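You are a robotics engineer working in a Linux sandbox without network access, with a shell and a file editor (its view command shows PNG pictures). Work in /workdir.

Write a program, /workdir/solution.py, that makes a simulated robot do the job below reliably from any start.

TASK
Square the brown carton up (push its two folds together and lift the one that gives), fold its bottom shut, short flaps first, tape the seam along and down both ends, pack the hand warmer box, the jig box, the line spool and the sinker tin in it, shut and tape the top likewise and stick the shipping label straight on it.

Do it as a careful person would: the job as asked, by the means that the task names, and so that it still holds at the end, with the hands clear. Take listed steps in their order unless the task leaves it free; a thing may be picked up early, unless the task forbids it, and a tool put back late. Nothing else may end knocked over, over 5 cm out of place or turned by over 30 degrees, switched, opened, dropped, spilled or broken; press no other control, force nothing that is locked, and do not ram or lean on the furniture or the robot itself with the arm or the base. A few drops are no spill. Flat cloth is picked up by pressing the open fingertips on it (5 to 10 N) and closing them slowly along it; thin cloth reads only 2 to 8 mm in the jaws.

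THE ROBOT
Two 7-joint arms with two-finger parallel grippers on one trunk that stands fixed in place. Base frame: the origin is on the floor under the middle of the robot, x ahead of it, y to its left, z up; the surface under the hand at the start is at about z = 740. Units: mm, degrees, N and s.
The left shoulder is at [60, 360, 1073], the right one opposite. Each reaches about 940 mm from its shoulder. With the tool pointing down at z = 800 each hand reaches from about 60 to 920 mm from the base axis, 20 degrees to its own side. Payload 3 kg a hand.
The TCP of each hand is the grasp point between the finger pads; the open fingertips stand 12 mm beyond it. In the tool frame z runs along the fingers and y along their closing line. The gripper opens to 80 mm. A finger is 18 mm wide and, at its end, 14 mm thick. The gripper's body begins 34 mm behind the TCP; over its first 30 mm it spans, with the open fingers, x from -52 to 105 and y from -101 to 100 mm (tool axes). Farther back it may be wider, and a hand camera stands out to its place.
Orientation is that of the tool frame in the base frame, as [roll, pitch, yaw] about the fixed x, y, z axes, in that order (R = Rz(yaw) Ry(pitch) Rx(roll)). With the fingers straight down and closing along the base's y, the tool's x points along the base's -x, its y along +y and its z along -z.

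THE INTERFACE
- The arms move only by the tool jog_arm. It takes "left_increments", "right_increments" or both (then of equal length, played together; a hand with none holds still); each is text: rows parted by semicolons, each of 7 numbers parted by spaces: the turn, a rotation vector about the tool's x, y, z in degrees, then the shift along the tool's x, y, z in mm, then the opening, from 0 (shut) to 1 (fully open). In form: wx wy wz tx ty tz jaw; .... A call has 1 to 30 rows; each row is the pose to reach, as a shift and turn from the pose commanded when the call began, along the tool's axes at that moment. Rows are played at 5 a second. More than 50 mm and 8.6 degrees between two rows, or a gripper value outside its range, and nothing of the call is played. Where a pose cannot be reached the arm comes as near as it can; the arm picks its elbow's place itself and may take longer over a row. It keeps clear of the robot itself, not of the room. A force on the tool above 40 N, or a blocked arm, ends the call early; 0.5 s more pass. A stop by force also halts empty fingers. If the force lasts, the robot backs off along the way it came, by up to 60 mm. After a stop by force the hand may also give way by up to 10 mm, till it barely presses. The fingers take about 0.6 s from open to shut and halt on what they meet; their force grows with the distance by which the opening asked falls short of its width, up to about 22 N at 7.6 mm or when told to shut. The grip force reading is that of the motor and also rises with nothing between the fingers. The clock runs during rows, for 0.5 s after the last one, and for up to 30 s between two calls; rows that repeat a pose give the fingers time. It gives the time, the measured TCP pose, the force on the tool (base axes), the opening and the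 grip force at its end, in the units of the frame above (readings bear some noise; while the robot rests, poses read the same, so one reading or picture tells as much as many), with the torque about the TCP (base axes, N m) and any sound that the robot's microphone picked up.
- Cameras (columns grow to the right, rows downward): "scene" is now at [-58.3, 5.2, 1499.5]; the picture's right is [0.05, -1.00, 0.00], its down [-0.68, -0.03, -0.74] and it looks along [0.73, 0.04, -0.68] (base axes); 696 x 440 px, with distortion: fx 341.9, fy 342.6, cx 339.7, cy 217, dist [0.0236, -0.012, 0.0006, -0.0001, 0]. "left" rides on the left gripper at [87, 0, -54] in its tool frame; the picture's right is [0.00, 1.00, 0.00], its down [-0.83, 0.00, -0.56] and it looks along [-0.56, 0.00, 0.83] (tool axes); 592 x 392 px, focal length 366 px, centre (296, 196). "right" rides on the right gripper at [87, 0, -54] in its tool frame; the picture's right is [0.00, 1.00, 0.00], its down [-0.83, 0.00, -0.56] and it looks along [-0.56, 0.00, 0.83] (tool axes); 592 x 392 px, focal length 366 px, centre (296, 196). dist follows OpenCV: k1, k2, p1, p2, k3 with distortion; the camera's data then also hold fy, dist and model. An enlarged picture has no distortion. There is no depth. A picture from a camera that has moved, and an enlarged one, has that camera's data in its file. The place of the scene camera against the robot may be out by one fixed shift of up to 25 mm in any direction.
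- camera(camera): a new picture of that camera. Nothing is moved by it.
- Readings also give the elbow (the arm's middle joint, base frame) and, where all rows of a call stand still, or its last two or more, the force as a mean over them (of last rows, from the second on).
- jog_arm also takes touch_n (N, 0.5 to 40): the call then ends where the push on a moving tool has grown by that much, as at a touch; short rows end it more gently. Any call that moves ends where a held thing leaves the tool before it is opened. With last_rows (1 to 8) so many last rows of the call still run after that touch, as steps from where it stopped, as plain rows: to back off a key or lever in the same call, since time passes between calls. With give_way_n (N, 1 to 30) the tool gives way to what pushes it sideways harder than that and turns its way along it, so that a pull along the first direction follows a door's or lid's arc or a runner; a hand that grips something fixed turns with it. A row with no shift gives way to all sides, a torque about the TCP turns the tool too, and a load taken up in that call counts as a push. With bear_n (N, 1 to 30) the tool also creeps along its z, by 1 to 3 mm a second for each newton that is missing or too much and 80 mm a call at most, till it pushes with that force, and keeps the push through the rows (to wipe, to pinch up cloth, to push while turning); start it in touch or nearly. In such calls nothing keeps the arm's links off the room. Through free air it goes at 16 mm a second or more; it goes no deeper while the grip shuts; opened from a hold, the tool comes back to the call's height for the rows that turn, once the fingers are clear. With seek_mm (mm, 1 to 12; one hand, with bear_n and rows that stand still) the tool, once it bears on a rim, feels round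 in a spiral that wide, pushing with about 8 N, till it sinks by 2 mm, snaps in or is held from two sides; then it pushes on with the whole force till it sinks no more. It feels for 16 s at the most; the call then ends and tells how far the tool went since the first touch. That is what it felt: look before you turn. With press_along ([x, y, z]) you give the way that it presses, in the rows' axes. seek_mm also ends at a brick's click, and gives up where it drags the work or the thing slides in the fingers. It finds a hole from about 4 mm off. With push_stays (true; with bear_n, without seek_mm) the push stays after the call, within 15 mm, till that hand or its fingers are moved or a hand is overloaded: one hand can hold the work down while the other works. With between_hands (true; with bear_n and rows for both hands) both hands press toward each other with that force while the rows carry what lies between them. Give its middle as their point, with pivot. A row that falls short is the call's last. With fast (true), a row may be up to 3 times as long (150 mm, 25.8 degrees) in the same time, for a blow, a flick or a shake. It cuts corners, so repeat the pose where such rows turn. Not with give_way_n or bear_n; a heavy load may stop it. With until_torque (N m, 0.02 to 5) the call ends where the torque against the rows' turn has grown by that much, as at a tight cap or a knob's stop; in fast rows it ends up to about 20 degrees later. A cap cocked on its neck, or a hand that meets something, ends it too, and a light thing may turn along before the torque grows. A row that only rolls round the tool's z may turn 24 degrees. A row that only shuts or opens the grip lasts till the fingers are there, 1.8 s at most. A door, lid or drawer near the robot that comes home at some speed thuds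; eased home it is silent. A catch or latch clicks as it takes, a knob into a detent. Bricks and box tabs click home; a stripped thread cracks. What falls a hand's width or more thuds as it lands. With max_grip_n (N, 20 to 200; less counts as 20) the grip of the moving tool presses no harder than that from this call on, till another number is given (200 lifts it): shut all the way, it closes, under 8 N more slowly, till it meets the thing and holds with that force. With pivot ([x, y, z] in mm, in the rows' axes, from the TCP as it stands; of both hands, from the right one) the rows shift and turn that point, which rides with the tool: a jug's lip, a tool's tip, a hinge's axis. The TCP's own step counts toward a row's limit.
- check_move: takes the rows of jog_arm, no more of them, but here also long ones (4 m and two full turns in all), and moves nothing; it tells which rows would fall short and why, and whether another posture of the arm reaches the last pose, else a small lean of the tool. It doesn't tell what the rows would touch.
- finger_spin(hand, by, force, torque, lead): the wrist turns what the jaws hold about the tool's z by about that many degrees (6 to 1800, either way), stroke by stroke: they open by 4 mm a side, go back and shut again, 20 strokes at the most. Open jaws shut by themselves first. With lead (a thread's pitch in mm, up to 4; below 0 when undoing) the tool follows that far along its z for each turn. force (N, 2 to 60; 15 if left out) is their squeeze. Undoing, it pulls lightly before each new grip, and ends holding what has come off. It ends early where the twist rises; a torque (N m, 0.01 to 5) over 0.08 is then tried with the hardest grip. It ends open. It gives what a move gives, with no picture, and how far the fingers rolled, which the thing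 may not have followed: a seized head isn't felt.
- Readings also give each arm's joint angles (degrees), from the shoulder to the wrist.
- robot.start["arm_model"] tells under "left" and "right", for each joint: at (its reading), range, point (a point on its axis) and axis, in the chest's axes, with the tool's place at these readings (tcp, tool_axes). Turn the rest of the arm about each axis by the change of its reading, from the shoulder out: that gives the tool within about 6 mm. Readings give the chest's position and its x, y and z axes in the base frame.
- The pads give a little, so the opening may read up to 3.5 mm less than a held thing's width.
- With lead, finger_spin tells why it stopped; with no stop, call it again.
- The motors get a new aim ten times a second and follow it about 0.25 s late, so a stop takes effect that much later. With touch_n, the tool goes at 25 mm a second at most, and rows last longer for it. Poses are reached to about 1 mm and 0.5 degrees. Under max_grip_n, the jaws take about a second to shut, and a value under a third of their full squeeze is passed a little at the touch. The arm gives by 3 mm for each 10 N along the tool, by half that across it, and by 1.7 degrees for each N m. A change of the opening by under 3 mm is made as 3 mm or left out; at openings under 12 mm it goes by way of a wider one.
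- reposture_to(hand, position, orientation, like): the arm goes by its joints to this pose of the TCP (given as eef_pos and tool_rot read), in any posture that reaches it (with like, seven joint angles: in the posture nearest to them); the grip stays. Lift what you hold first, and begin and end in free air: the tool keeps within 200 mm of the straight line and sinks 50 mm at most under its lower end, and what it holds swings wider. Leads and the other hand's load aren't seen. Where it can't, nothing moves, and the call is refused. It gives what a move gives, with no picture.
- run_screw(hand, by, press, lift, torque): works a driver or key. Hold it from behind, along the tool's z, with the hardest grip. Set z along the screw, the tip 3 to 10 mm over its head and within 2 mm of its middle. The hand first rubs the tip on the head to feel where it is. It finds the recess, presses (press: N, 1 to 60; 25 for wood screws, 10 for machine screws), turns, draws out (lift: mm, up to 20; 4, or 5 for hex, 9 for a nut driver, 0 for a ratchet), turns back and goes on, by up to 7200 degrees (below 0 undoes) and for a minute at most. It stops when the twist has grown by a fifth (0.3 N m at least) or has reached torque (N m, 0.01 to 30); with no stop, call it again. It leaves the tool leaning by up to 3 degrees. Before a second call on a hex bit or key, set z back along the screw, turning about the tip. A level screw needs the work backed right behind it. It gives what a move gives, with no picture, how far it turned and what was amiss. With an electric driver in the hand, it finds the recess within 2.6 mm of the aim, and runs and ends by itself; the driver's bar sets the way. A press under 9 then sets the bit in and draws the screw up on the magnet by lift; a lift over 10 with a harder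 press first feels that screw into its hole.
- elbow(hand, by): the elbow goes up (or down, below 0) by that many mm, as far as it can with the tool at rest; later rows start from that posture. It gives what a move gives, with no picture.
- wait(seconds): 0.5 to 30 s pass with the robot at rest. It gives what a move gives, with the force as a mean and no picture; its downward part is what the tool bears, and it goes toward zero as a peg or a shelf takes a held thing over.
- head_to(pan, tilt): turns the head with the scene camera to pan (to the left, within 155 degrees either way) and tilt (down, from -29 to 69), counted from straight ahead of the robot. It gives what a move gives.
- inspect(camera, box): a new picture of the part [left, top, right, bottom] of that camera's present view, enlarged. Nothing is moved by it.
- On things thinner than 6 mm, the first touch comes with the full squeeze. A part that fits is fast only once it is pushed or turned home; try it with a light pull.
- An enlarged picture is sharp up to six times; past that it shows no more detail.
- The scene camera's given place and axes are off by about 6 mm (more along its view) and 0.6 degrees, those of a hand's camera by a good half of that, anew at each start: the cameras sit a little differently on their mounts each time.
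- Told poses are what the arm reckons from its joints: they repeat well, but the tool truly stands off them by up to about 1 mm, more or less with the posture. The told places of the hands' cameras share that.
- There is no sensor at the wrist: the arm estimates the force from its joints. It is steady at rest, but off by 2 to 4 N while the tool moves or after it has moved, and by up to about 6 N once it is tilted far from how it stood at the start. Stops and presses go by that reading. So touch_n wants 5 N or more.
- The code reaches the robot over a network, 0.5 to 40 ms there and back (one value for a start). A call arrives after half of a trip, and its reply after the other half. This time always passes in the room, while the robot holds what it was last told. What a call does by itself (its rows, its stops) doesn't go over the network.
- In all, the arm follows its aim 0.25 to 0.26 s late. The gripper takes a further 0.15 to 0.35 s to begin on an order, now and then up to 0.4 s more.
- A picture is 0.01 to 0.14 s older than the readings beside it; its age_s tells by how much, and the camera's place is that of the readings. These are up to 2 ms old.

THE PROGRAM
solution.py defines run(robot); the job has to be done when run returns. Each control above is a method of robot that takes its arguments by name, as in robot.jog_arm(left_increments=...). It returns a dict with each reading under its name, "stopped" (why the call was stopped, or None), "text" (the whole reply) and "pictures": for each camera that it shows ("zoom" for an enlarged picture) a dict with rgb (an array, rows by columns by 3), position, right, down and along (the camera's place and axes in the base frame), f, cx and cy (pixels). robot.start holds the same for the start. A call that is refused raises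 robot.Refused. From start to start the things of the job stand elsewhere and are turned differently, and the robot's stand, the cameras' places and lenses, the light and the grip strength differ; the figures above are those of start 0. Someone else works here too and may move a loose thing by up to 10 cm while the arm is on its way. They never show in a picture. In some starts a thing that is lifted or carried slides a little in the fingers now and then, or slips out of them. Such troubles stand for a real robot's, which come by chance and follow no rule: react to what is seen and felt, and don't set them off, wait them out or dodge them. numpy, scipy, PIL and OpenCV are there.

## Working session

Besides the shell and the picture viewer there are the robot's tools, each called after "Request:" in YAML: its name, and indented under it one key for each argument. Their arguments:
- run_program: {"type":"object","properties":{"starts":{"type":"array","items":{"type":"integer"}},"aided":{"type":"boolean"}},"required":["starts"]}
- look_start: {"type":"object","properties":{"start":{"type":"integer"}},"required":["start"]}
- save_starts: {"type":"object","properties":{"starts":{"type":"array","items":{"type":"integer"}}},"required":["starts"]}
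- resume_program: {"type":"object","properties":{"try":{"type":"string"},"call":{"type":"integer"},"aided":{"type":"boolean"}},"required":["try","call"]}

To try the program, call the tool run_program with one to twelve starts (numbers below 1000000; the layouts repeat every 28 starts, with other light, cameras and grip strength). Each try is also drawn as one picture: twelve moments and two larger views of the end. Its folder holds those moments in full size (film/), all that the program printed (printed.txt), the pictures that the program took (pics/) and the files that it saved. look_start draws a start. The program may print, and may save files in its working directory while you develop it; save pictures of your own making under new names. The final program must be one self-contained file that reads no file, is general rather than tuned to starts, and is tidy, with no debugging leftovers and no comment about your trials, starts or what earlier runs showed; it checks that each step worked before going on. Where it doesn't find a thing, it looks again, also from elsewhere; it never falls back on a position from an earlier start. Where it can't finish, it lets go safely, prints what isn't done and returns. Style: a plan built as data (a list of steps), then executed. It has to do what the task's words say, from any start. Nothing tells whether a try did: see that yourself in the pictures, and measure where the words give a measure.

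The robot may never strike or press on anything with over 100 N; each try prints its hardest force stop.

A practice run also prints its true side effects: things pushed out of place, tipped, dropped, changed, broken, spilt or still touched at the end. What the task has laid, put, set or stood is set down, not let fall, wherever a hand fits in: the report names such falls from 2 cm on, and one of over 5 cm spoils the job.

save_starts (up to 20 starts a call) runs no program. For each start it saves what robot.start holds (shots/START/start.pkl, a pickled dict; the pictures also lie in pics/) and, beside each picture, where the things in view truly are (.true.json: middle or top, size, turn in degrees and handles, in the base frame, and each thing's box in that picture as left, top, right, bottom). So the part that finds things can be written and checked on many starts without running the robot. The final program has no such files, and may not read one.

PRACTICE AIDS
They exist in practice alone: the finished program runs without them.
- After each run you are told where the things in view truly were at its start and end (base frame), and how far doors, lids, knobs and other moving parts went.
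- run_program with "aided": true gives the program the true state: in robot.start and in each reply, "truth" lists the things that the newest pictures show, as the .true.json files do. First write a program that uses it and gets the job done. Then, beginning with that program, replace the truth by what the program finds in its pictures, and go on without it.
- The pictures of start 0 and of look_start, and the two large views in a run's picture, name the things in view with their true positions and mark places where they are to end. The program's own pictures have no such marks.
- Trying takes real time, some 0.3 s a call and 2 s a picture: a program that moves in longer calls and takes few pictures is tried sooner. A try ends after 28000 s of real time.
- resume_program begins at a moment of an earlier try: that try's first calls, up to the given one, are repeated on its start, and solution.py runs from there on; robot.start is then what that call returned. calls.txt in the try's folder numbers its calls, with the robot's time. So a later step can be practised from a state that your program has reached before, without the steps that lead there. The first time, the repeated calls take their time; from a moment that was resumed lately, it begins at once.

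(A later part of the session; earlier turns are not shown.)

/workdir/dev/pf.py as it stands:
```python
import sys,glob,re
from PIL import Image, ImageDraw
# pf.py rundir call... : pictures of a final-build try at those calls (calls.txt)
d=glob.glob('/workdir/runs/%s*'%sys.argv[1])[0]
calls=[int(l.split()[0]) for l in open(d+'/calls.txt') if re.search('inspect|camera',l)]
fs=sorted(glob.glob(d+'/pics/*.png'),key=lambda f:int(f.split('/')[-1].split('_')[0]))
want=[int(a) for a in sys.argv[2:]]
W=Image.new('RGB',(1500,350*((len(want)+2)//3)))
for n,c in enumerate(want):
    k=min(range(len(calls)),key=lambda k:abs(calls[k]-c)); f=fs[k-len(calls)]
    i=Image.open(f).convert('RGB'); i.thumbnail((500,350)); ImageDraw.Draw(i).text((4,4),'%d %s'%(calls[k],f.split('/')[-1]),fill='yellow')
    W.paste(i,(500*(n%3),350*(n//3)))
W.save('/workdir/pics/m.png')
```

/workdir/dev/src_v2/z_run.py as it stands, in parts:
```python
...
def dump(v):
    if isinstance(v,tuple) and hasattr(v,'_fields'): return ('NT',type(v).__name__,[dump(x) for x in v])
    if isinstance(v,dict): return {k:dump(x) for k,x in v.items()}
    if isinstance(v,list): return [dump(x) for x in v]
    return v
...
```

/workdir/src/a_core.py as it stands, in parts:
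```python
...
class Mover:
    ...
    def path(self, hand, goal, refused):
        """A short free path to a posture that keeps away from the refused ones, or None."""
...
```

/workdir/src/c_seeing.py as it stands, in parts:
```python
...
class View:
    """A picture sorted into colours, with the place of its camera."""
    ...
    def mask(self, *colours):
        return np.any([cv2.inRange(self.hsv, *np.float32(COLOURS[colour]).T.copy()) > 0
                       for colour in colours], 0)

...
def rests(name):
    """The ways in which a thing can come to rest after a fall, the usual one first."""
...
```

View /workdir/runs/108_start142/film.png

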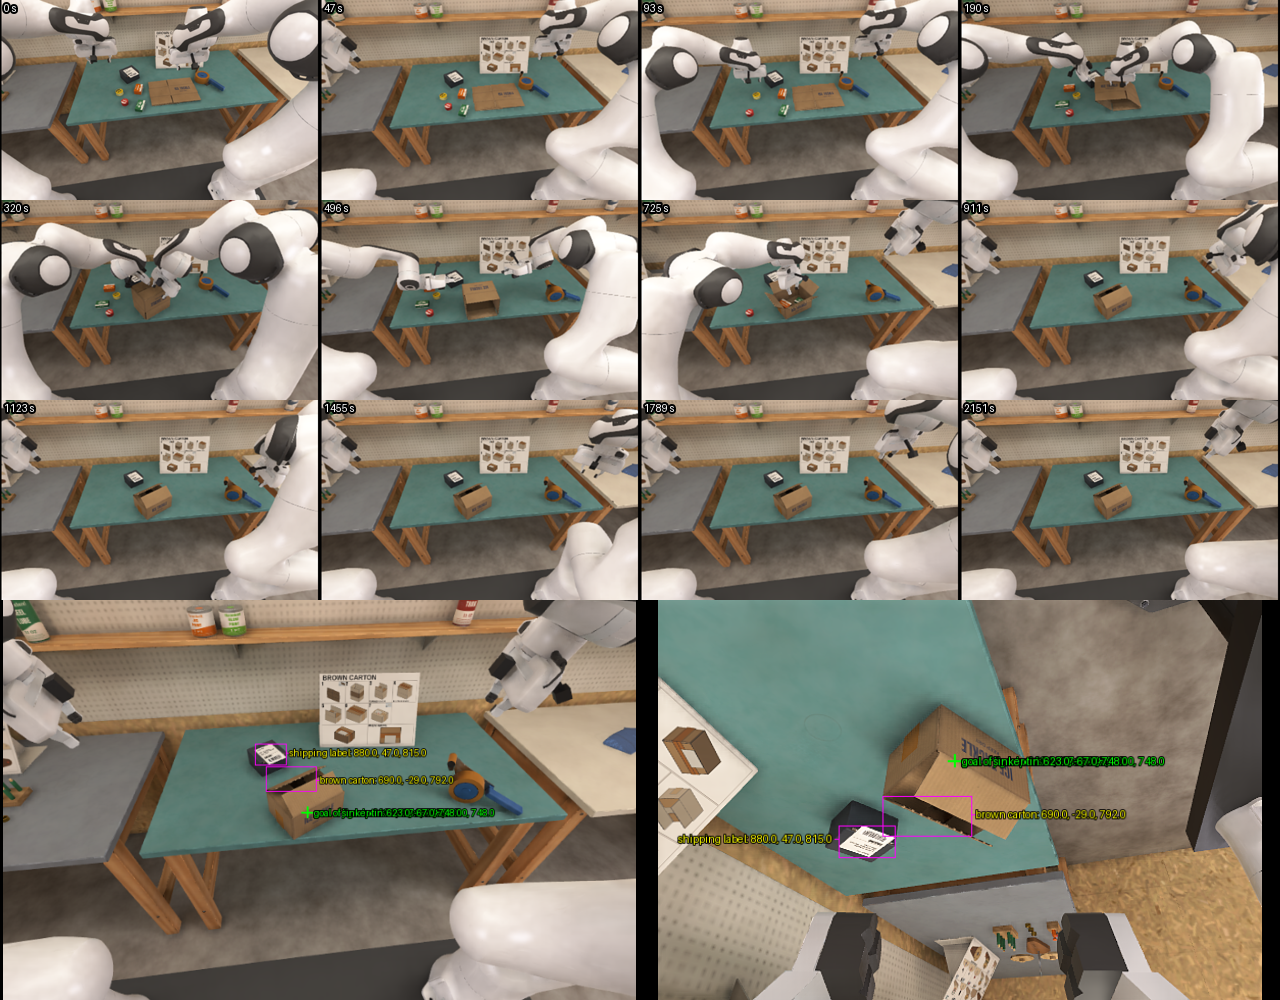

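```bash
cd /workdir && cp solution.py dev/final_v6.py; sed -n 235,445p src/e_work.py; cat mk.sh
```

```text
    def topple(self, name):
        """Lays a thing that has landed on its edge flat again; the gun goes on its plate."""
        hand, spot, boxes = self.hand_for(name), self.spots[name], self.mover.boxes(ignore=(name,))
        R = yawed(spot.yaw) @ self.tipped[name].rest
        if name == GUN:
            middle, thickness, ways = spot.p + R @ ROLL, ROLL_WIDTH, [-R[:, 2]]
            boxes += self.mover.obstacles[GUN][:2]
        else:
            middle, thickness, ways = spot.p, ITEMS[name].height, [-R[:, 2], R[:, 2]]
        scripts = [topple_script(hand, middle, thickness, way, side) for way in ways for side in (1, -1)]
        worths = [min(self.margin(script), gap_to(sweep(script), boxes) + 15) for script in scripts]
        if DEV: print('topple',np.round(worths))
        if max(worths) < -4:
            self.draw_out(name)
        else:
            self.mover.perform(scripts[np.argmax(worths)])
            self.forget(name)

    def top_of(self, name):
        spot, kind = self.spots[name], self.tipped.get(name, KINDS[name])
        if name != GUN:
            return spot.at(up=kind.z - TABLE)
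        roll = spot.p + yawed(spot.yaw) @ kind.rest @ ROLL
        return roll + Z * (55 if kind.on_edge else 27 if name in self.tipped else 23)

    def draw_out(self, name):
        """Draws a thing that the fingers can't get round to where they can."""
        def way_room(end):
            return min(gap_to(footprint(box._replace(centre=box.centre + (end.p - spot.p) * share)), boxes)
                       for box in self.boxes(name, spot) for share in (0.3, 0.65, 1))

        def worth(end):
            grasps = self.gun_grasps() if name == GUN else [None]
            return max(self.leeway(name, end, ROLLS, grasp) for grasp in grasps) - math.dist(end.p, spot.p) / 40

        hand, spot, boxes = self.hand_for(name), self.spots[name], self.mover.boxes(ignore=(name,))
        top = self.top_of(name)
        ends = [spot._replace(p=spot.p + heading(way) * length) for way in range(0, 360, 30) for length in (60, 120)]
        ends = [end for end in ends if self.on_table(end.p) > 70 and way_room(end) >= min(way_room(spot), 0)]
        shift = max(ends, key=worth, default=spot).p - spot.p
        scripts = [draw_script(hand, top, shift, yaw, lean) for lean in (10, 25, 40, 55) for yaw in range(0, 360, 30)]
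        worths = [min(gap_to(sweep(script), boxes), 8) + min(self.margin(script), 10) for script in scripts]
        script = scripts[np.argmax(self.mover.whim(len(scripts)) + worths)]
        if DEV: print('draw',spot.p.round(),round(spot.yaw),top.round(),shift.round(),len(ends),round(max(worths)),round(self.margin(script)))
        if not ends or self.margin(script) < -4:
            self.forget(name)
            raise Trouble("the %s lies where the hand can't get at it" % name)
        self.mover.perform(script)
        self.cramped.discard(name)
        if not self.examine(name, top + shift):
            self.forget(name)

    def approach(self, name, rolls):
        """Brings the open hand close over a thing, looking on the way; its grasp, or None if it isn't there."""
        def grasps():
            return self.grasps(name, self.spots[name], rolls, self.grasp)

        def stays(within):
            spot = self.spots[name]
            if not self.locate(name, [self.eyes.whole(hand)]):
                self.forget(name)
                return False
            return math.dist(self.spots[name].p, spot.p) < within and abs(self.spots[name].yaw - spot.yaw) < within

        mover, hand = self.mover, self.hand_for(name)
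        choice = self.best_grasp(name, grasps())[1]
        grasp = grasps()[choice]
        mover.begin(**{hand: [grasp.raised(170 if name == GUN else 130), grasp]})
        if not stays(12):
            return None
        spot, grasp = self.spots[name], grasps()[choice]
        mover.move(**{hand: [grasp.raised(100), grasp.raised(40)]}, step=30)
        if name not in self.tipped and not stays(8):
            mover.shift(hand, Z * 100)
            return None
        self.note(name, spot)
        return grasp

    def pick_up(self, name, rolls):
        """Lifts a thing; False if it wasn't where it had been."""
        mover, hand = self.mover, self.hand_for(name)
        grasp = self.approach(name, rolls)
        if not grasp:
            return False
        if mover.move(**{hand: [grasp]}, touch=9):
            if mover.aim[hand].p[2] > grasp.p[2] + (2 if name == GUN else 5):
                self.cramped.add(name)
                raise Trouble("the hand came down on something beside the %s" % name)
            mover.shift(hand, Z)
        mover.grip(**{hand: 0.0})
        if abs(mover.gap(hand) - self.thickness(name)) > 6:
            mover.grip(**{hand: grasp.jaw})
            raise Trouble("the fingers missed the %s" % name)
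        self.held[hand], self.taken_from[name] = name, self.spots[name]
        self.cramped.discard(name)
        if name == GUN:
            self.gun_home = self.spots[GUN] if self.gun_at_home else self.gun_home
            self.gun_at_home, self.gun_seen = False, self.eyes.whole(hand)
        self.forget(name)
        mover.load[hand] = gun_load(self.grasp) if name == GUN else item_load(ITEMS[name])
        mover.shift(hand, Z * 30, step=8)
        mover.shift(hand, Z * 100, step=25)
        self.check_hold(hand)
        return True

    def turning_place(self):
        """Scripts for turning the gun over, low above a free part of the table if they can be."""
        boxes = self.mover.boxes()
        places = itertools.product((1020, 1100, 1180), range(-200, 401, 75), range(450, 701, 50), (80, 110), (1, -1))
        for z, y, x, yaw, side in places:
            handle = Spot(vec(x, y, z), yaw)
            if self.on_table(handle.p) > 70 and self.extent.distance(handle.level(TABLE).p) > 110:
                scripts = turning_scripts(handle, side)
                room = np.vstack([sweep(sum(scripts, [])), rod(handle.p, handle.at(up=-130), 90)])
                if gap_to(room, boxes) > 25 and self.margin(sum(scripts, [])) > 6:
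                    return scripts
        raise Trouble("there is no room to turn the tape gun over")

    def turn_gun_over(self):
        give, take_back, leave = self.turning_place()
        self.mover.begin(**outline(give + take_back))
        self.check_hold("right")
        for script, hand in ((give[1:], "left"), (take_back, "right")):
            self.mover.perform(script, True)
            self.held[hand] = GUN
            self.check_hold(hand)
            self.let_go(other(hand), 0.6)
        self.grasp = overturned(self.grasp)
        self.mover.load["right"] = gun_load(self.grasp)
        self.mover.perform(leave, True)

    def gun_grasps(self):
        return OVERTURNED_GRASPS if GUN in self.tipped else GUN_GRASPS

    def rearrange(self, name):
        """Gets a thing that can't be taken in the usual way to a better place; the gun by another grasp."""
        def leeway(grasp):
            return min(self.leeway(GUN, self.spots[GUN], ROLLS, grasp), 5)

        if name == GUN:
            self.grasp = max(self.gun_grasps(), key=leeway)
        if name != GUN or leeway(self.grasp) < 5 * (name in self.cramped):
            self.draw_out(name)
        elif self.pick_up(GUN, ROLLS):
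            if self.grasp is OVERTURNED_GRASPS[0]:
                self.turn_gun_over()
            self.put_down(GUN)

    def take(self, name):
        rolls = (0,) if name == GUN else ROLLS
        for _ in range(10):
            if name in self.held.values():
                return
            self.grasp = GUN_GRASP
            if name not in self.spots:
                self.find(name)
            if name not in self.tipped and self.leeway(name, self.spots[name], rolls) >= 6 * (name in self.cramped):
                self.pick_up(name, rolls)
            elif self.shove_off(name):
                self.cramped.discard(name)
            elif name in self.tipped and self.tipped[name].on_edge:
                self.topple(name)
            else:
                self.rearrange(name)
        if name not in self.held.values():
            raise Trouble("the %s can't be taken" % name)

    def let_go(self, hand, jaw):
        self.mover.grip(**{hand: jaw})
        self.held[hand] = self.mover.load[hand] = None

    def put(self, name, spot):
        mover, hand = self.mover, self.hand_for(name)
        poses = self.grasps(name, spot, (0,), self.grasp)
        pose = poses[self.best_grasp(name, poses)[1]]
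        shut = pose.opened(0.0)
        mover.begin(**{hand: [shut.raised(130), shut]})
        self.check_hold(hand)
        mover.move(**{hand: [shut.raised(30)]}, step=25)
        mover.move(**{hand: [shut.raised(-8 if name == GUN else -1)]}, touch=8)
        self.let_go(hand, pose.jaw)
        if name == GUN and is_overturned(self.grasp):
            self.tipped[GUN] = rests(GUN)[-1]
        self.note(name, spot)
        mover.shift(hand, Z * 40, step=15)
        mover.shift(hand, Z * (130 if name == GUN else 90))
        if not self.locate(name, [self.eyes.whole(hand)]) or math.dist(self.spots[name].p, spot.p) > 25:
            raise Trouble("the %s isn't where it was put" % name)
        self.gun_at_home |= spot is self.gun_home and name not in self.tipped

    def resting_place(self, name):
        """A place out of the way for a thing; the gun's own, unless that is needed or hard to reach."""
        avoid = np.vstack([self.reserved, footprint(self.extent)])
        if name == GUN and gap_to(avoid, gun_boxes(self.gun_home)) > 5 and self.suits(GUN, self.gun_home):
            return self.gun_home
        return self.free_spot(name, avoid)

    def put_down(self, name):
        self.put(name, self.resting_place(name))

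    def make_room(self, *balls):
        """Moves loose things out of the given room, and out of the room that is reserved."""
        avoid = np.vstack([self.reserved, *balls])
        for _ in range(8):
            names = [name for name in (*ITEMS, GUN) if name in self.spots
                     and not self.is_clear(name, self.spots[name], avoid, 5)]
            if not names:
                return
            name = max(names, key=lambda name: self.best_grasp(name, self.grasps(name, self.spots[name]))[0])
            self.take(name)
            self.put(name, self.free_spot(name, np.vstack([avoid, footprint(self.extent)])))
#!/bin/bash
# mk.sh LAST TRIES [run step]
cd /workdir
R=None; [ -n "$3" ] && R="'$(ls -d /workdir/runs/$3*)/state$4.pkl'"
{ cat src/a_core.py src/b_things.py src/c_seeing.py src/d_job.py src/e_work.py src/z_aid.py src/z_run.py; echo "LAST=$1; TRIES=$2; RESUME=$R; AT=${5:-0}; PATCH=\"$6\""; } > solution.py
python -c "import ast;ast.parse(open('solution.py').read())"
```

```bash
cd /workdir && ./mk.sh 99 3 && cat src/z_run.py && grep -n "def topple_script" -A16 src/b_things.py && grep -n "def draw_script" -A16 src/b_things.py && sed -n 10,70p src/b_things.py
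```

```text
import pickle,traceback,time,os
TN={GUN:'blue tape gun'}
class Dev(Job):
    def note(s,name,spot):
        Job.note(s,name,spot); t=s.mover.robot.now.get(TN.get(name,name)) if "now" in s.mover.robot.__dict__ else None
        if t: s.mover.robot.say('SEEN',name,(spot.p-t['centre']).round(1),round(wrap(spot.yaw-t['yaw']-90*(name in(LABEL,FEEDER)),KINDS[name].turns.stop),1))
    def note_carton(s,form,values):
        Job.note_carton(s,form,values); T=s.mover.robot.recent(); e=''
        t=T.get('brown carton')
        if t:
            o=vec(*t['centre']); a=Spot(o,t['yaw']%180)
            if form.z!=LYING: o=o+a.across*76.75*np.sign((s.carton.p-o)@a.across)
            e='err %s %.1f'%((s.carton.p-o)[:2].round(1),wrap(s.carton.yaw-a.yaw,180))
        msg='  C %s %s'%(' '.join('%.0f'%v for v in values),e)+' '+angles(T)
        s.mover.robot.say(msg)
    def see_carton(s):
        s.lv=Job.see_carton(s); return s.lv
    def bare_places(s):
        b=Job.bare_places(s); v=s.lv[0]; o=[]
        for a in (-60,60):
            xs=np.arange(-60,61.); sat=np.array([v.saturation([s.carton.at(a+d,x,53) for d in (-4,0,4)]) for x in xs]); m=sat>np.percentile(sat,20)+.14
            o.append('%.0f/%d'%(xs[m].mean(),m.sum()) if m.any() else '-')
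        print('off',*o,end=' '); return b
KEEP=('table','spots','carton','form','flaps','expected','heading_for','site','gun_home','reserved','held','grasp','extent','gun_at_home','label_hold','label_laid','packed','tipped')
def dump(v):
    if isinstance(v,tuple) and hasattr(v,'_fields'): return ('NT',type(v).__name__,[dump(x) for x in v])
    if isinstance(v,dict): return {k:dump(x) for k,x in v.items()}
    if isinstance(v,list): return [dump(x) for x in v]
    return v
def undump(v):
    if isinstance(v,tuple) and len(v)==3 and isinstance(v[0],str) and v[0]=='NT': return globals()[v[1]](*[undump(x) for x in v[2]])
    if isinstance(v,dict): return {k:undump(x) for k,x in v.items()}
    if isinstance(v,list): return [undump(x) for x in v]
    return v
def run(robot):
    global ATTEMPTS; ATTEMPTS=TRIES
    r=Log(robot); first=0
    if RESUME:
        S=undump(pickle.load(open(RESUME,'rb'))); first=S['k']; r.n=S['n']
        r.start=dict(robot.start,pictures=S['pics'])
    job=Dev(r); job.mover.job=job; r.job=job
    if RESUME:
        for a in ('carton','heading_for'):
            if S['job'][a] and S['job'][a].p[2]==794: S['job'][a]=S['job'][a].level(UPRIGHT)
        for a in ('form','expected'):
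            if S['job'][a].z==794: S['job'][a]=S['job'][a]._replace(z=UPRIGHT)
        job.__dict__.update({a:b for a,b in S['job'].items() if b is not None}); job.mover.obstacles=S['obs']; job.mover.load=S['load']; job.mover.aim=S['aim']; job.eyes.errors=S['err']
        if job.carton: job.block_carton(job.form.z,(*job.carton.p[:2],job.carton.yaw,job.form.corner,*job.flaps))
        if AT:
            r.n=abs(AT); job.mover.aim={h:job.mover.measured(h).opened(min(1,job.mover.gap(h)/80)) for h in HANDS}
        job.eyes.frames['scene']=View('scene',S['head'],None); job.eyes.frames['scene'].correct(S['err']['scene']); r.head=S['head']
        exec(PATCH)
    for k,(title,action,*args) in enumerate(PLAN):
        if k<first: continue
        pickle.dump(dump(dict(k=k,n=r.n,job={a:getattr(job,a,None) for a in KEEP},obs=job.mover.obstacles,load=job.mover.load,aim=job.mover.aim,err=job.eyes.errors,pics=r.start['pictures'],head=r.head)),open('state%d.pkl'%k,'wb'))
        if k>LAST: break
        r.say('STEP',k,title); t0=time.time(); n0=r.n
        try:
            if AT>0 and k==first: job.recover()
            if not job.carry_out(title,action,*args):
                if GIVEUP: job.give_up()
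                return
        except Exception: print(traceback.format_exc()[-700:]); return
        print('%d@%d'%(k,n0),*sorted(set(h[7:].replace('a ','') for h in job.mover.heard)),*([job.site.p[:2],round(job.site.yaw)] if k==1 else []),end='; '); job.mover.heard.clear()
_play=Mover.play
def _p(s,rows,touch):
    r=_play(s,rows,touch); j=getattr(s,'job',None)
    if j and j.held['right']==GUN and 'right' in rows and GUNLOG:
        c=j.carton; f=lambda h:(h.p+h.R@j.grasp.R.T@(ROLLER-j.grasp.p)-c.at(up=53))@np.column_stack([c.along,c.across,Z])
        F=s.force('right')@np.column_stack([c.along,c.across,Z])
        if np.linalg.norm(f(s.aim['right']))<170: print('   ro',f(s.measured('right')).round().astype(int),'aim',f(s.aim['right']).round().astype(int),'F',F.round().astype(int),'g',s.gap('right'),*[l[7:] for l in s.last['text'].split('\n') if l.startswith('heard')])
    return r
Mover.play=_p
GUNLOG=False; GIVEUP=False
DEV=True
439:def topple_script(hand, middle, thickness, way, side):
440-    """Takes a thing that stands on its edge by its top, leans it over that way and lets go with its foot down."""
441-    def leaning(angle, up):
442-        turn = rot(np.cross(Z, way), angle)
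443-        return Pose(foot + turn @ (start.p - foot) + Z * up, turn @ start.R, 0.0)
444-    aside, foot = np.cross(Z, way) * side, vec(*middle[:2], TABLE) + way * thickness / 2
445-    start = Pose(middle + Z * (middle[2] - TABLE - 8), frame(-Z * cosd(15) - aside * sind(15), x=aside), 1.0)
446-    end, jaw = leaning(42, 2), min(1.0, (thickness + 24) / 80)
447-    return [{hand: [start.raised(90)]}, {hand: [start], "touch": 12}, {hand: [start.opened(0.0)] * 4},
448-            {hand: [leaning(0, 10), leaning(21, 14), end.raised(8), end], "step": 6, "turn": 4},
449-            {hand: [end.opened(jaw)] * 4}, {hand: [end.opened(jaw).backed(50)], "step": 8},
450-            {hand: [end.opened(jaw).backed(60).raised(90)]}]
451-
452-
453-def draw_script(hand, top, shift, yaw, lean):
454-    """Presses on a thing's top with the shut fingers and draws it over the table."""
455-    R = rot(Z, yaw) @ rot(Y, lean) @ DOWN
453:def draw_script(hand, top, shift, yaw, lean):
454-    """Presses on a thing's top with the shut fingers and draws it over the table."""
455-    R = rot(Z, yaw) @ rot(Y, lean) @ DOWN
456-    start = Pose(top - R @ vec(-9 * np.sign(R[2, 0]), 0, 12), R, 0.0)
457-    end = start.moved(shift)
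458-    return [{hand: [start.backed(120).raised(30)]}, {hand: [start.backed(60).raised(8), start.raised(8)], "touch": 12},
459-            {hand: [start.raised(-2.5)], "step": 3}, {hand: [end.raised(-2.5)], "step": 6},
460-            {hand: [end.raised(12)], "step": 6}, {hand: [end.backed(120).raised(30)]}]
461-
462-
463-def item_grasp(item, spot, turn, roll):
464-    """The hand over an item, closing across it, with the fingertips a little below its top."""
465-    R = rot(Z, spot.yaw + turn) @ rot(X, roll) @ DOWN
466-    return Pose(spot.at(up=item.height / 2 - GRIP_DEPTH) - R[:, 2] * 12, R, min(1.0, (item.width + 24) / 80))
467-
468-
469-def item_load(item):


class Spot(NamedTuple):
    """Where a thing is: its middle and its turn about the vertical."""
    p: np.ndarray
    yaw: float

    @property
    def along(self):
        return heading(self.yaw)

    @property
    def across(self):
        return heading(self.yaw - 90)

    def at(self, along=0.0, across=0.0, up=0.0):
        return self.p + self.along * along + self.across * across + Z * up

    def level(self, z):
        return self._replace(p=vec(self.p[0], self.p[1], z))

    def toward(self, end, share):
        return Spot(self.p + (end.p - self.p) * share, self.yaw + (end.yaw - self.yaw) * share)


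class Item(NamedTuple):
    length: float
    width: float
    height: float
    round: bool
    colour: str
    row: int


# The items are packed in two rows, each of a box and a round thing.
ITEMS = {"hand warmer box": Item(80, 52, 34, False, "orange", 0),
         "jig box": Item(85, 50, 26, False, "green", 1),
         "line spool": Item(54, 54, 24, True, "yellow", 0),
         "sinker tin": Item(49, 49, 28, True, "red", 1)}
GRIP_DEPTH = 12.0

# The tape gun's frame: x from the handle to the roller, z along the roller's axis.
ROLLER, ROLLER_RADIUS, GUN_WIDTH = vec(141.5, -50.5, 0), 12.0, 22.0
HANDLE, ROLL, ROLL_WIDTH = vec(-48, -18, -2.5), vec(37, 7.5, 0), 50.0
GUN_GRASPS = [Pose(HANDLE + Z * 10.5, frame(vec(sind(lean), 0, -cosd(lean)), y=Y * side))
              for lean, side in ((32, -1), (5, -1), (5, 1), (-12, 1))]
GUN_GRASP = GUN_GRASPS[0]
GUN_BALLS = np.vstack([rod((-140, -18, 0), (-20, -18, 0), 19), rod((100, -28, 0), ROLLER, 22),
                       [(37 + 28 * cosd(a), 7.5 + 28 * sind(a), 0, 30) for a in range(0, 360, 45)]])


def gun_boxes(gun):
    parts = [(-87, -18, 0, 134, 24, 46), (120, -35, 0, 68, 56, 58)]
    parts += [(37, 7.5, turn, 102, 44, 58) for turn in (0, 45, 90, 135)]
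    return [standing_box(gun.at(x, -y), gun.yaw + turn, *size) for x, y, turn, *size in parts]


def feeder_boxes(feeder):
    return [standing_box(feeder.p, feeder.yaw, 118, 120, 75)]
```

Request:
run_program:
  starts: [142,144,150]

```text
start 142: the program ran to its end; ended at 1166 s after 685 calls; force stops 0; side effects: hand warmer box was let fall 2 cm into its place; jig box was let fall 2 cm into its place; line spool was let fall 3 cm into its place; sinker tin was let fall 2 cm into its place; picture: runs/109_start142/film.png
truly, at the start (base frame, mm): brown carton middle [700.0, -175.0, 742.0], turned -90.0 degrees; hand warmer box middle [741.0, 0.0, 757.0], turned -15.0 degrees; brown carton inside top [655.0, -175.0, 818.0], turned -90.0 degrees; jig box middle [578.0, -2.0, 753.0], turned -20.0 degrees; line spool middle [732.0, 141.0, 752.0], turned 130.0 degrees; sinker tin middle [624.0, 101.0, 754.0], turned -124.0 degrees; shipping label middle [880.0, 47.0, 815.0], turned -60.0 degrees; brown carton back bottom flap middle [611.0, -325.0, 751.0], turned to 0.0 degrees (shut 90.0, open 0.0); brown carton right bottom flap middle [615.0, -350.0, 744.0], turned to -0.0 degrees (shut 90.0, open 0.0); brown carton front bottom flap middle [611.0, -175.0, 742.0], turned to 0.0 degrees (shut 90.0, open 0.0); brown carton back wall middle [700.0, -325.0, 751.0], turned to 178.0 degrees (shut 90.0, open 0.0); brown carton left bottom flap middle [615.0, -150.0, 748.0], turned to 0.0 degrees (shut 90.0, open 0.0); brown carton left wall middle [700.0, -150.0, 748.0], turned to 2.0 degrees (shut 90.0, open 0.0); brown carton back top flap middle [789.0, -325.0, 751.0], turned to 0.0 degrees (shut 90.0, open 0.0); brown carton front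 top flap middle [789.0, -175.0, 742.0], turned to 0.0 degrees (shut 90.0, open 0.0); brown carton left top flap middle [785.0, -150.0, 748.0], turned to 0.0 degrees (shut 90.0, open 0.0)
truly, at the end (base frame, mm): brown carton middle [747.0, -190.0, 792.0], turned -71.0 degrees; shipping label middle [701.0, -205.0, 845.0], turned -161.0 degrees
truly, parts that move: brown carton back bottom flap turns from 90 (shut) to 0 (open) degrees: 0 at the start, -3 to 90.3 on the way, 90 at the end; brown carton right bottom flap turns from 90 (shut) to 0 (open) degrees: -0 at the start, -0 to 142.6 on the way, 89.7 at the end; brown carton front bottom flap turns from 90 (shut) to 0 (open) degrees: 0 at the start, 0 to 90.3 on the way, 90 at the end; brown carton back wall turns from 90 (shut) to 0 (open) degrees: 178 at the start, 45 to 178 on the way, 90.4 at the end; brown carton left bottom flap turns from 90 (shut) to 0 (open) degrees: 0 at the start, 0 to 137.4 on the way, 89.7 at the end; brown carton left wall turns from 90 (shut) to 0 (open) degrees: 2 at the start, 2 to 135.1 on the way, 89.6 at the end; brown carton back top flap turns from 90 (shut) to 0 (open) degrees: 0 at the start, -86.5 to 90.3 on the way, 90 at the end; brown carton front top flap turns from 90 (shut) to 0 (open) degrees: 0 at the start, -84.8 to 90.3 on the way, 90.2 at the end
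0@0; 1@31 [630. -60.] 120; square the carton up: stopped in row 4 (left hand): the held thing left the tool; the commanded pose is now the measured one
   at #100
rests 7458/0.58/0.00 4852/0.64/0.07 2170/0.49/0.21 2@31; 3@161; 4@182; 5@202; drift 2 1.1 -0.4 0.1 0.1 -0.8 -0.5 0.2 -5.9 -0.1 ccccoff 0/49 -2/47 6@215 snap; 7@293; 8@320; 9@342; 10@360; 11@376; 12@412; 13@442; 14@471; 15@504; 16@522; drift 0 1.2 -0.8 -0.1 0.2 -0.5 -0.5 0.0 -5.9 -0.0 cccoff -0/48 -0/48 17@536 snap; label [12.3 -0.5 -0.1  5.8] 0.8 0.0 stuck (array([-2.1,  1.5]), np.float64(-0.0)) 18@614; 19@684;

start 144: the program ran to its end; ended at 1154 s after 669 calls; force stops 0; side effects: none; picture: runs/109_start144/film.png
truly, at the start (base frame, mm): hand warmer box middle [580.0, 122.0, 757.0], turned 11.0 degrees; brown carton inside top [655.0, -225.0, 818.0], turned -90.0 degrees; jig box middle [649.0, -49.0, 753.0], turned -124.0 degrees; line spool middle [784.0, 137.0, 752.0], turned 129.0 degrees; sinker tin middle [675.0, 191.0, 754.0], turned 10.0 degrees; shipping label middle [839.0, -30.0, 815.0], turned -77.0 degrees; brown carton back bottom flap middle [611.0, -375.0, 751.0], turned to 0.0 degrees (shut 90.0, open 0.0); brown carton right bottom flap middle [615.0, -400.0, 744.0], turned to -0.0 degrees (shut 90.0, open 0.0); brown carton back wall middle [700.0, -375.0, 751.0], turned to 178.0 degrees (shut 90.0, open 0.0); brown carton front bottom flap middle [611.0, -225.0, 742.0], turned to 0.0 degrees (shut 90.0, open 0.0); brown carton left bottom flap middle [615.0, -200.0, 748.0], turned to 0.0 degrees (shut 90.0, open 0.0); brown carton left wall middle [700.0, -200.0, 748.0], turned to 2.0 degrees (shut 90.0, open 0.0); brown carton back top flap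 middle [789.0, -375.0, 751.0], turned to 0.0 degrees (shut 90.0, open 0.0); brown carton left top flap middle [785.0, -200.0, 748.0], turned to 0.0 degrees (shut 90.0, open 0.0); brown carton front top flap middle [789.0, -225.0, 742.0], turned to 0.0 degrees (shut 90.0, open 0.0); blue tape gun middle [808.0, -571.0, 769.0], turned 33.0 degrees
truly, at the end (base frame, mm): brown carton middle [722.0, 109.0, 792.0], turned -110.0 degrees; shipping label middle [682.0, 127.0, 845.0], turned 159.0 degrees
truly, parts that move: brown carton back bottom flap turns from 90 (shut) to 0 (open) degrees: 0 at the start, -2.9 to 90.3 on the way, 90 at the end; brown carton right bottom flap turns from 90 (shut) to 0 (open) degrees: -0 at the start, -0 to 144.2 on the way, 89.7 at the end; brown carton back wall turns from 90 (shut) to 0 (open) degrees: 178 at the start, 45 to 178 on the way, 90.5 at the end; brown carton front bottom flap turns from 90 (shut) to 0 (open) degrees: 0 at the start, 0 to 90.3 on the way, 90 at the end; brown carton left bottom flap turns from 90 (shut) to 0 (open) degrees: 0 at the start, 0 to 143.5 on the way, 89.7 at the end; brown carton left wall turns from 90 (shut) to 0 (open) degrees: 2 at the start, 2 to 135.1 on the way, 89.5 at the end; brown carton back top flap turns from 90 (shut) to 0 (open) degrees: 0 at the start, -85.8 to 90.3 on the way, 90 at the end; brown carton left top flap turns from 90 (shut) to 0 (open) degrees: 0 at the start, -80.5 to 138.1 on the way, 89.9 at the end
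0@0; 1@31 [630. -60.] 120; 2@31; 3@127; 4@148; 5@168; drift 0 -0.3 push 11 -0.0 -0.2 0.1 -1.1 -0.6 -0.1 -8.5 -0.8 cccoff 0/47 -0/48 6@181 snap; 7@260; 8@287; 9@308; 10@326; 11@342; 12@379; 13@407; 14@436; 15@468; 16@486; drift 2 -0.6 -0.3 0.0 -0.0 -0.7 -0.6 -0.3 -7.9 -0.3 cccoff -0/48 0/47 17@499 snap; label [ 9.9  1.  -0.5  4.7] 0.82 0.01 stuck (array([3.9, 2.3]), np.float64(-0.1)) 18@577; 19@668;

start 150: the program ran to its end; ended at 1316 s after 743 calls; force stops 0; side effects: sinker tin was let fall 3 cm into its place; picture: runs/109_start150/film.png
truly, at the start (base frame, mm): brown carton middle [650.0, -125.0, 742.0], turned -90.0 degrees; hand warmer box middle [586.0, 55.0, 757.0], turned -170.0 degrees; brown carton inside top [605.0, -125.0, 818.0], turned -90.0 degrees; jig box middle [756.0, 296.0, 753.0], turned 80.0 degrees; line spool middle [704.0, 166.0, 752.0], turned 14.0 degrees; sinker tin middle [532.0, 143.0, 754.0], turned 32.0 degrees; shipping label middle [792.0, 116.0, 815.0], turned -82.0 degrees; brown carton back bottom flap middle [561.0, -275.0, 751.0], turned to 0.0 degrees (shut 90.0, open 0.0); brown carton front bottom flap middle [561.0, -125.0, 742.0], turned to 0.0 degrees (shut 90.0, open 0.0); brown carton left bottom flap middle [565.0, -100.0, 748.0], turned to 0.0 degrees (shut 90.0, open 0.0); brown carton back wall middle [650.0, -275.0, 751.0], turned to 178.0 degrees (shut 90.0, open 0.0); brown carton left wall middle [650.0, -100.0, 748.0], turned to 2.0 degrees (shut 90.0, open 0.0); brown carton back top flap middle [739.0, -275.0, 751.0], turned to 0.0 degrees (shut 90.0, open 0.0); brown carton left top flap middle [735.0, -100.0, 748.0], turned to 0.0 degrees (shut 90.0, open 0.0);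 brown carton front top flap middle [739.0, -125.0, 742.0], turned to 0.0 degrees (shut 90.0, open 0.0); label feeder middle [818.0, 120.0, 777.0], turned -82.0 degrees
truly, at the end (base frame, mm): brown carton middle [656.0, -65.0, 792.0], turned -80.0 degrees; shipping label middle [611.0, -75.0, 845.0], turned -171.0 degrees
truly, parts that move: brown carton back bottom flap turns from 90 (shut) to 0 (open) degrees: 0 at the start, -2.9 to 90.3 on the way, 90 at the end; brown carton front bottom flap turns from 90 (shut) to 0 (open) degrees: 0 at the start, 0 to 90.3 on the way, 90 at the end; brown carton left bottom flap turns from 90 (shut) to 0 (open) degrees: 0 at the start, 0 to 141.6 on the way, 89.7 at the end; brown carton back wall turns from 90 (shut) to 0 (open) degrees: 178 at the start, 45 to 178 on the way, 90.5 at the end; brown carton left wall turns from 90 (shut) to 0 (open) degrees: 2 at the start, 2 to 135.1 on the way, 89.5 at the end; brown carton back top flap turns from 90 (shut) to 0 (open) degrees: 0 at the start, -87.6 to 90.3 on the way, 90 at the end; brown carton left top flap turns from 90 (shut) to 0 (open) degrees: 0 at the start, -80.9 to 138.6 on the way, 89.9 at the end; brown carton front top flap turns from 90 (shut) to 0 (open) degrees: 0 at the start, -86 to 90.3 on the way, 90.2 at the end
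0@0; 1@32 [590. -60.] 118; square the carton up: the fingers missed the line spool
   at #80
2@32; 3@147; 4@168; 5@188; tape the bottom: stopped (right hand): the held thing left the tool; the commanded pose is now the measured one
   at #216
rests 8118/0.45/0.11 8658/0.43/0.06 -494/0.35/0.28 16927/0.64/0.00 drift 1 -0.7 0.6 0.2 -0.2 -0.6 -0.2 -0.1 -6.8 -0.1 ccccoff -1/47 -2/48 6@201 snap; 7@361; 8@388; 9@409; 10@425; 11@439; 12@470; 13@501; 14@530; 15@561; 16@579; drift 0 -0.4 0.4 0.1 -0.0 -0.4 -0.6 0.2 -5.4 -0.0 ccccoff -2/48 -2/47 17@592 snap snap, rip; label [ 4.  -0.5 -0.2  8.9] 0.78 0.0 stuck (array([ 1.1, -1.8]), np.float64(0.1)) 18@672; 19@742;
```

```bash
cd /workdir && awk '{k=substr($4,1,3); if(k==p){n++} else {if(p!="")printf "%s%s@%d ",p,(n>1?"x"n:""),s; p=k;n=1;s=$1}} $1>640{exit}' runs/108_start142/calls.txt | tr ' ' '\n' | awk -F@ '($2>=265&&$2<=320)||$2>=535' | tr '\n' ' '; sed -n 560,640p src/a_core.py
```

```text
cam@265 repx2@266 insx3@268 repx2@271 cam@273 jog@274 repx5@275 insx3@280 jogx8@283 repx7@291 insx3@298 jog@301 repx4@302 insx3@306 jogx8@309 repx2@317 insx3@319 insx2@538 repx2@540 cam@542 repx4@543 cam@547 repx3@548 cam@551 repx4@552 insx2@556 repx3@558 cam@561 repx2@562 cam@564 repx2@565 cam@567 repx4@568 insx2@572 rep@574 cam@575 repx3@576 cam@579 repx3@580 cam@583 repx4@584 insx2@588 repx2@590 cam@592 repx4@593 cam@597 repx3@598 cam@601 repx4@602 insx2@606 rep@608 cam@609 repx3@610 cam@613 repx3@614 cam@617 repx4@618 insx2@622 repx2@624 cam@626 repx2@627 cam@629 repx2@630 cam@632 repx4@633 insx2@637 repx2@639             way = self.path(hand, goal, refused)
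            if way is None:
                return False
            try:
                for first, second in zip(way, way[1:]):
                    for joints in joint_line(first, second, step)[1:]:
                        self.reposture(hand, joints)
                return True
            except self.robot.Refused:
                refused.append(joints)
        return False

    def reposture(self, hand, joints):
        pose = ARMS[hand].tool(joints)
        self.note(self.robot.reposture_to(
            hand=hand, position=pose.p.tolist(), like=joints.tolist(),
            orientation=Rotation.from_matrix(pose.R).as_euler("xyz", degrees=True).tolist()))
        self.aim[hand] = pose.opened(self.aim[hand].jaw)
        if self.last["stopped"]:
            self.settle([hand])
            raise Trouble(self.last["stopped"].split("(the")[0])

    def park(self, *hands):
        """Takes arms out to their own sides, clear of the head's view, their cameras on the work."""
        for hand in hands + hands[:-1]:
            pose = look_pose(vec(620, -40, 820), 70 * ARMS[hand].side, 680, 54)
            if np.linalg.norm(self.aim[hand].p - pose.p) > 5:
                self.travel(hand, self.choose(**{hand: [pose]})[1][hand])

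    def begin(self, **ways):
        """Brings hands to their first poses, in postures from which the others can be reached."""
        margin, postures = self.choose(**ways)
        if margin < -8:
            raise NoWay("the poses are out of reach")
        self.grip(**{hand: poses[0].jaw for hand, poses in ways.items() if poses[0].jaw is not None})
        for hand, goal in postures.items():
            if not self.travel(hand, goal):
                self.park(other(hand))
                if not self.travel(hand, goal):
                    raise NoWay("there is no free way for the %s hand" % hand)
        for hand, poses in ways.items():
            if np.linalg.norm(self.aim[hand].p - poses[0].p) > 1:
                if not self.travel(hand, postures[hand]):
                    raise NoWay("there is no free way for the %s hand" % hand)

    def perform(self, script, ready=False):
        """Plays a script: a list of dicts, each the arguments of a move, or a wait."""
        if not ready:
            self.begin(**outline(script))
            script = script[1:]
        for line in script:
            if "wait" in line:
                self.wait(line["wait"])
            elif self.move(**line):
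                raise Trouble("a hand ran into something")


def outline(script):
    """A few poses of each hand that stand for a script; its first line holds the first poses."""
    ways = {hand: list(poses) for hand, poses in script[0].items()}
    for line in script[1:]:
        count = max(len(line.get(hand, ())) for hand in HANDS)
        for k in sorted({round(k) for k in np.linspace(0, count - 1, 2 + count // 4)} if count else ()):
            for hand, way in ways.items():
                way.append(line[hand][k] if hand in line else way[-1])
    return ways


def sweep(script):
    """The balls that the hands pass through in a script."""
    return np.vstack([placed(hand_balls(pose.jaw), pose.p, pose.R)
                      for line in script for hand in HANDS for pose in line.get(hand, ())])


def footprint(box):
    """Low balls that cover the ground under a box."""
    spans = [np.linspace(-half, half, int(half / 12) + 2) for half in box.half[:2] - 10]
    points = box.centre + np.array(list(itertools.product(*spans, [0]))) @ box.R.T
    return np.column_stack([points[:, :2], np.tile((TABLE + 15, 14), (len(points), 1))])
```

```bash
cd /workdir && awk '{k=substr($4,1,3); if(k==p){n++} else {if(p!="")printf "%s%s@%d ",p,(n>1?"x"n:""),s; p=k;n=1;s=$1}} $1>640{exit}' runs/108_start142/calls.txt | tr ' ' '\n' | awk -F@ '($2>=225&&$2<=275)||($2>=470 && $2<=545)' | tr '\n' ' '; python dev/pf.py 108_start142 265 268 273 538 542 547
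```

```text
repx9@230 jogx2@239 repx4@241 insx6@245 repx2@251 cam@253 repx2@254 cam@256 repx3@257 insx3@260 repx2@263 cam@265 repx2@266 insx3@268 repx2@271 cam@273 jog@274 repx5@275 repx3@470 insx3@473 jog@476 repx5@477 ins@482 jogx2@483 wai@485 jog@486 repx4@487 insx3@491 repx3@494 ins@497 jog@498 wai@499 jog@500 repx3@501 insx3@504 repx2@507 jogx2@509 repx2@511 insx10@513 rep@523 cam@524 repx3@525 cam@528 jog@529 repx3@530 cam@533 repx4@534 insx2@538 repx2@540 cam@542 repx4@543 
```

View /workdir/pics/m.png

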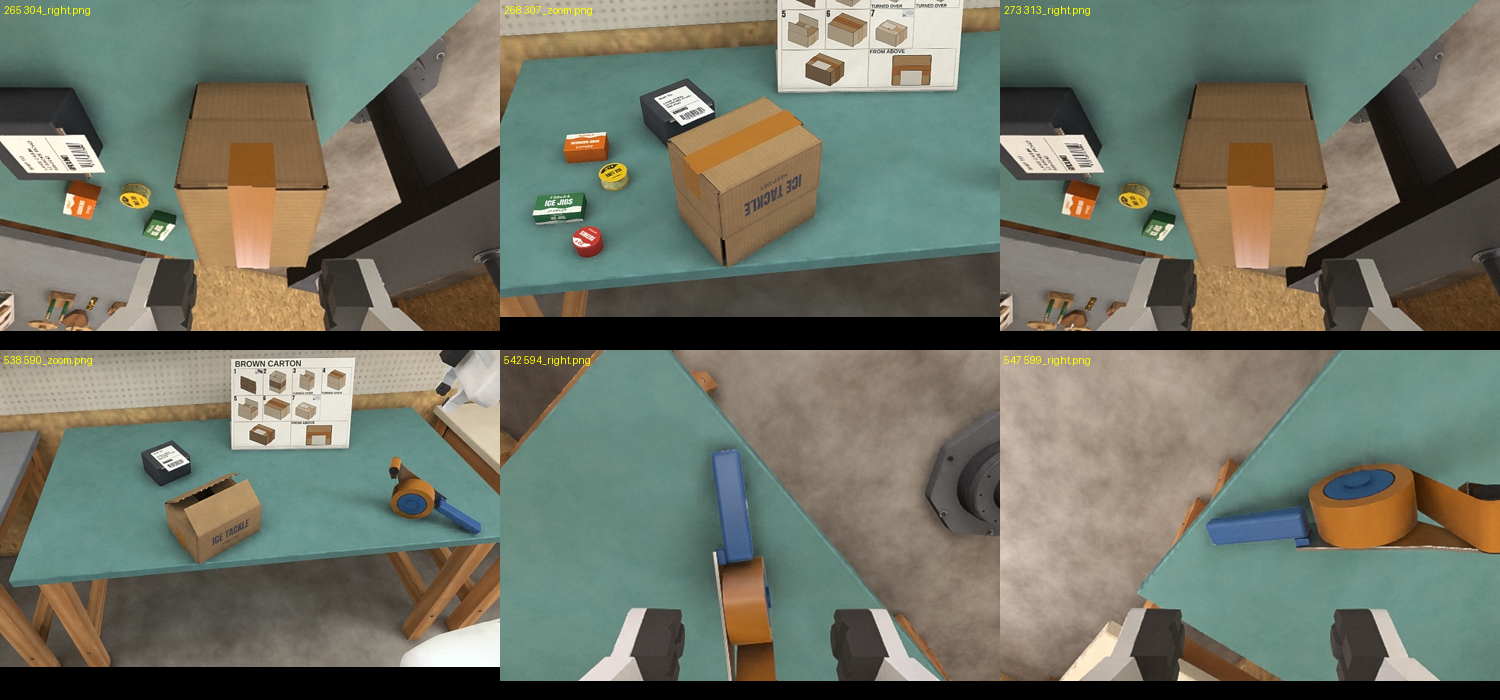

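```bash
cd /workdir && ./mk.sh 17 2 109_start142 17 511 "job.forget(GUN); job.gun_at_home=False" && sed -n 508,514p runs/108_start142/calls.txt
```

```text
508 880.0 s reposture_to
509 883.6 s jog_arm
510 886.0 s jog_arm
511 888.9 s reposture_to
512 891.0 s reposture_to
513 891.0 s inspect
514 891.1 s inspect
```

Request:
resume_program:
  try: "108_start142"
  call: 506
  aided: true

```text
start 142: the program ran to its end; ended at 1136 s after 156 calls; force stops 0; side effects: hand warmer box was let fall 2 cm into its place; line spool was let fall 2 cm into its place; sinker tin was let fall 2 cm into its place; picture: runs/110_start142/film.png
truly, at the start (base frame, mm): brown carton middle [700.0, -175.0, 742.0], turned -90.0 degrees; hand warmer box middle [741.0, 0.0, 757.0], turned -15.0 degrees; brown carton inside top [655.0, -175.0, 818.0], turned -90.0 degrees; jig box middle [578.0, -2.0, 753.0], turned -20.0 degrees; line spool middle [732.0, 141.0, 752.0], turned 130.0 degrees; sinker tin middle [624.0, 101.0, 754.0], turned -124.0 degrees; shipping label middle [880.0, 47.0, 815.0], turned -60.0 degrees; brown carton back bottom flap middle [611.0, -325.0, 751.0], turned to 0.0 degrees (shut 90.0, open 0.0); brown carton right bottom flap middle [615.0, -350.0, 744.0], turned to -0.0 degrees (shut 90.0, open 0.0); brown carton front bottom flap middle [611.0, -175.0, 742.0], turned to 0.0 degrees (shut 90.0, open 0.0); brown carton back wall middle [700.0, -325.0, 751.0], turned to 178.0 degrees (shut 90.0, open 0.0); brown carton left bottom flap middle [615.0, -150.0, 748.0], turned to 0.0 degrees (shut 90.0, open 0.0); brown carton left wall middle [700.0, -150.0, 748.0], turned to 2.0 degrees (shut 90.0, open 0.0); brown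 carton back top flap middle [789.0, -325.0, 751.0], turned to 0.0 degrees (shut 90.0, open 0.0); brown carton front top flap middle [789.0, -175.0, 742.0], turned to 0.0 degrees (shut 90.0, open 0.0); brown carton left top flap middle [785.0, -150.0, 748.0], turned to 0.0 degrees (shut 90.0, open 0.0)
truly, at the end (base frame, mm): brown carton middle [691.0, -30.0, 792.0], turned -61.0 degrees; hand warmer box middle [608.0, -9.0, 764.0], turned 49.0 degrees; brown carton inside top [624.0, -67.0, 748.0], turned -61.0 degrees; jig box middle [635.0, -126.0, 760.0], turned -132.0 degrees; line spool middle [578.0, -79.0, 758.0], turned 176.0 degrees; sinker tin middle [671.0, -51.0, 759.0], turned 111.0 degrees; shipping label middle [880.0, 47.0, 815.0], turned -60.0 degrees; brown carton right top flap middle [656.0, -124.0, 839.0], turned to 90.0 degrees (shut 90.0, open 0.0); brown carton right wall middle [674.0, -157.0, 792.0], turned to 89.6 degrees (shut 90.0, open 0.0); brown carton back top flap middle [591.0, -87.0, 843.0], turned to 90.2 degrees (shut 90.0, open 0.0); brown carton front top flap middle [658.0, -49.0, 843.0], turned to 90.3 degrees (shut 90.0, open 0.0); blue tape gun middle [761.0, -526.0, 769.0], turned 27.0 degrees; brown carton back wall middle [558.0, -106.0, 792.0], turned to 90.4 degrees (shut 90.0, open 0.0); brown carton left top flap middle [594.0, -12.0, 839.0], turned to 90.0 degrees (shut 90.0, open 0.0); brown carton front bottom flap middle [658.0, -49.0, 742.0], turned to 90.0 degrees (shut 90.0, open 0.0); leaflet middle [1080.0, -384.0, 873.0], turned -96.0 degrees
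truly, parts that move: brown carton back bottom flap turns from 90 (shut) to 0 (open) degrees: 0 at the start, -3 to 90.3 on the way, 90 at the end; brown carton right bottom flap turns from 90 (shut) to 0 (open) degrees: -0 at the start, -0 to 142.7 on the way, 89.7 at the end; brown carton front bottom flap turns from 90 (shut) to 0 (open) degrees: 0 at the start, 0 to 90.3 on the way, 90 at the end; brown carton back wall turns from 90 (shut) to 0 (open) degrees: 178 at the start, 45 to 178 on the way, 90.4 at the end; brown carton left bottom flap turns from 90 (shut) to 0 (open) degrees: 0 at the start, 0 to 140.2 on the way, 89.7 at the end; brown carton left wall turns from 90 (shut) to 0 (open) degrees: 2 at the start, 2 to 135.1 on the way, 89.6 at the end; brown carton back top flap turns from 90 (shut) to 0 (open) degrees: 0 at the start, -86.7 to 90.3 on the way, 90.2 at the end; brown carton front top flap turns from 90 (shut) to 0 (open) degrees: 0 at the start, -85.2 to 90.3 on the way, 90.3 at the end
rests 20143/0.83/0.05 22821/0.87/0.03 22388/0.79/0.08 18875/0.80/0.10 topple [16.  4.]
rests 5546/0.37/0.08 5887/0.34/0.07 4135/0.14/0.02 13889/0.62/0.00 drift 2 1.4 -0.9 -0.0 -0.3 -0.6 -0.0 -0.3 -5.9 -0.3 ccccoff -0/48 -0/48 17@511 snap;
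```

```bash
cd /workdir && cat > dev/gunset.py <<'E'
import sys,glob,re,json,os,pickle
import numpy as np,cv2
from PIL import Image,ImageDraw
sys.path.insert(0,'/workdir/dev')
import final_v6 as S
def load(f):
    pic=json.load(open(f[:-4]+'.json')); pic['rgb']=np.array(Image.open(f).convert('RGB')); return pic
out=[]
for d in sorted(glob.glob('/workdir/runs/*')):
    if not os.path.exists(d+'/calls.txt') or int(d.split('/')[-1][:3])<60 or not os.path.exists(d+'/pics'): continue
    pr=open(d+'/printed.txt').read() if os.path.exists(d+'/printed.txt') else ''
    if not re.search(r'rests( [-\d./]+){4} |gun|tape the',pr): continue
    fs=sorted(glob.glob(d+'/pics/*.png'),key=lambda f:int(f.split('/')[-1].split('_')[0]))
    k=[f[:-4].split('_')[-1] for f in fs]
    for n in range(len(fs)-2):
        if k[n]=='zoom' and k[n+1]==k[n+2]!='zoom' and k[n+1]!='scene':
            js=[json.load(open(f[:-4]+'.json')) for f in fs[n:n+3]]
            if js[0]['position'][0]>150: continue
            hit=[np.array(j['position'])+360*np.array(j['along']) for j in js[1:]]
            if np.linalg.norm(hit[0]-hit[1])>25: continue
            v=S.View('x',load(fs[n+1]),None)
            if v.mask('blue')[100:300,200:400].mean()<0.02: continue
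            out.append((d,fs[n:n+3],hit[0]))
pickle.dump(out,open('/workdir/dev/gunset.pkl','wb'))
print(len(out))
import collections; print(collections.Counter(o[0].split('/')[-1] for o in out))
E
python dev/gunset.py
```

```text
150
Counter({'108_start142': 61, '107_start141': 7, '087_start60': 6, '076_start9': 5, '107_start133': 5, '074_start9': 4, '075_start9': 3, '088_start60': 3, '091_start98': 3, '070_start4': 2, '072_start7': 2, '078_start23': 2, '080_start30': 2, '080_start33': 2, '081_start34': 2, '081_start41': 2, '085_start59': 2, '085_start60': 2, '094_start104': 2, '108_start150': 2, '110_start142': 2, '061_start14': 1, '066_start2': 1, '067_start4': 1, '069_start4': 1, '071_start4': 1, '073_start7': 1, '074_start11': 1, '074_start13': 1, '077_start3': 1, '078_start27': 1, '081_start44': 1, '081_start45': 1, '082_start48': 1, '082_start53': 1, '089_start69': 1, '089_start79': 1, '090_start87': 1, '090_start88': 1, '091_start93': 1, '094_start109': 1, '095_start115': 1, '096_start123': 1, '096_start126': 1, '096_start127': 1, '097_start123': 1, '107_start137': 1, '107_start138': 1, '108_start144': 1, '109_start150': 1})
```

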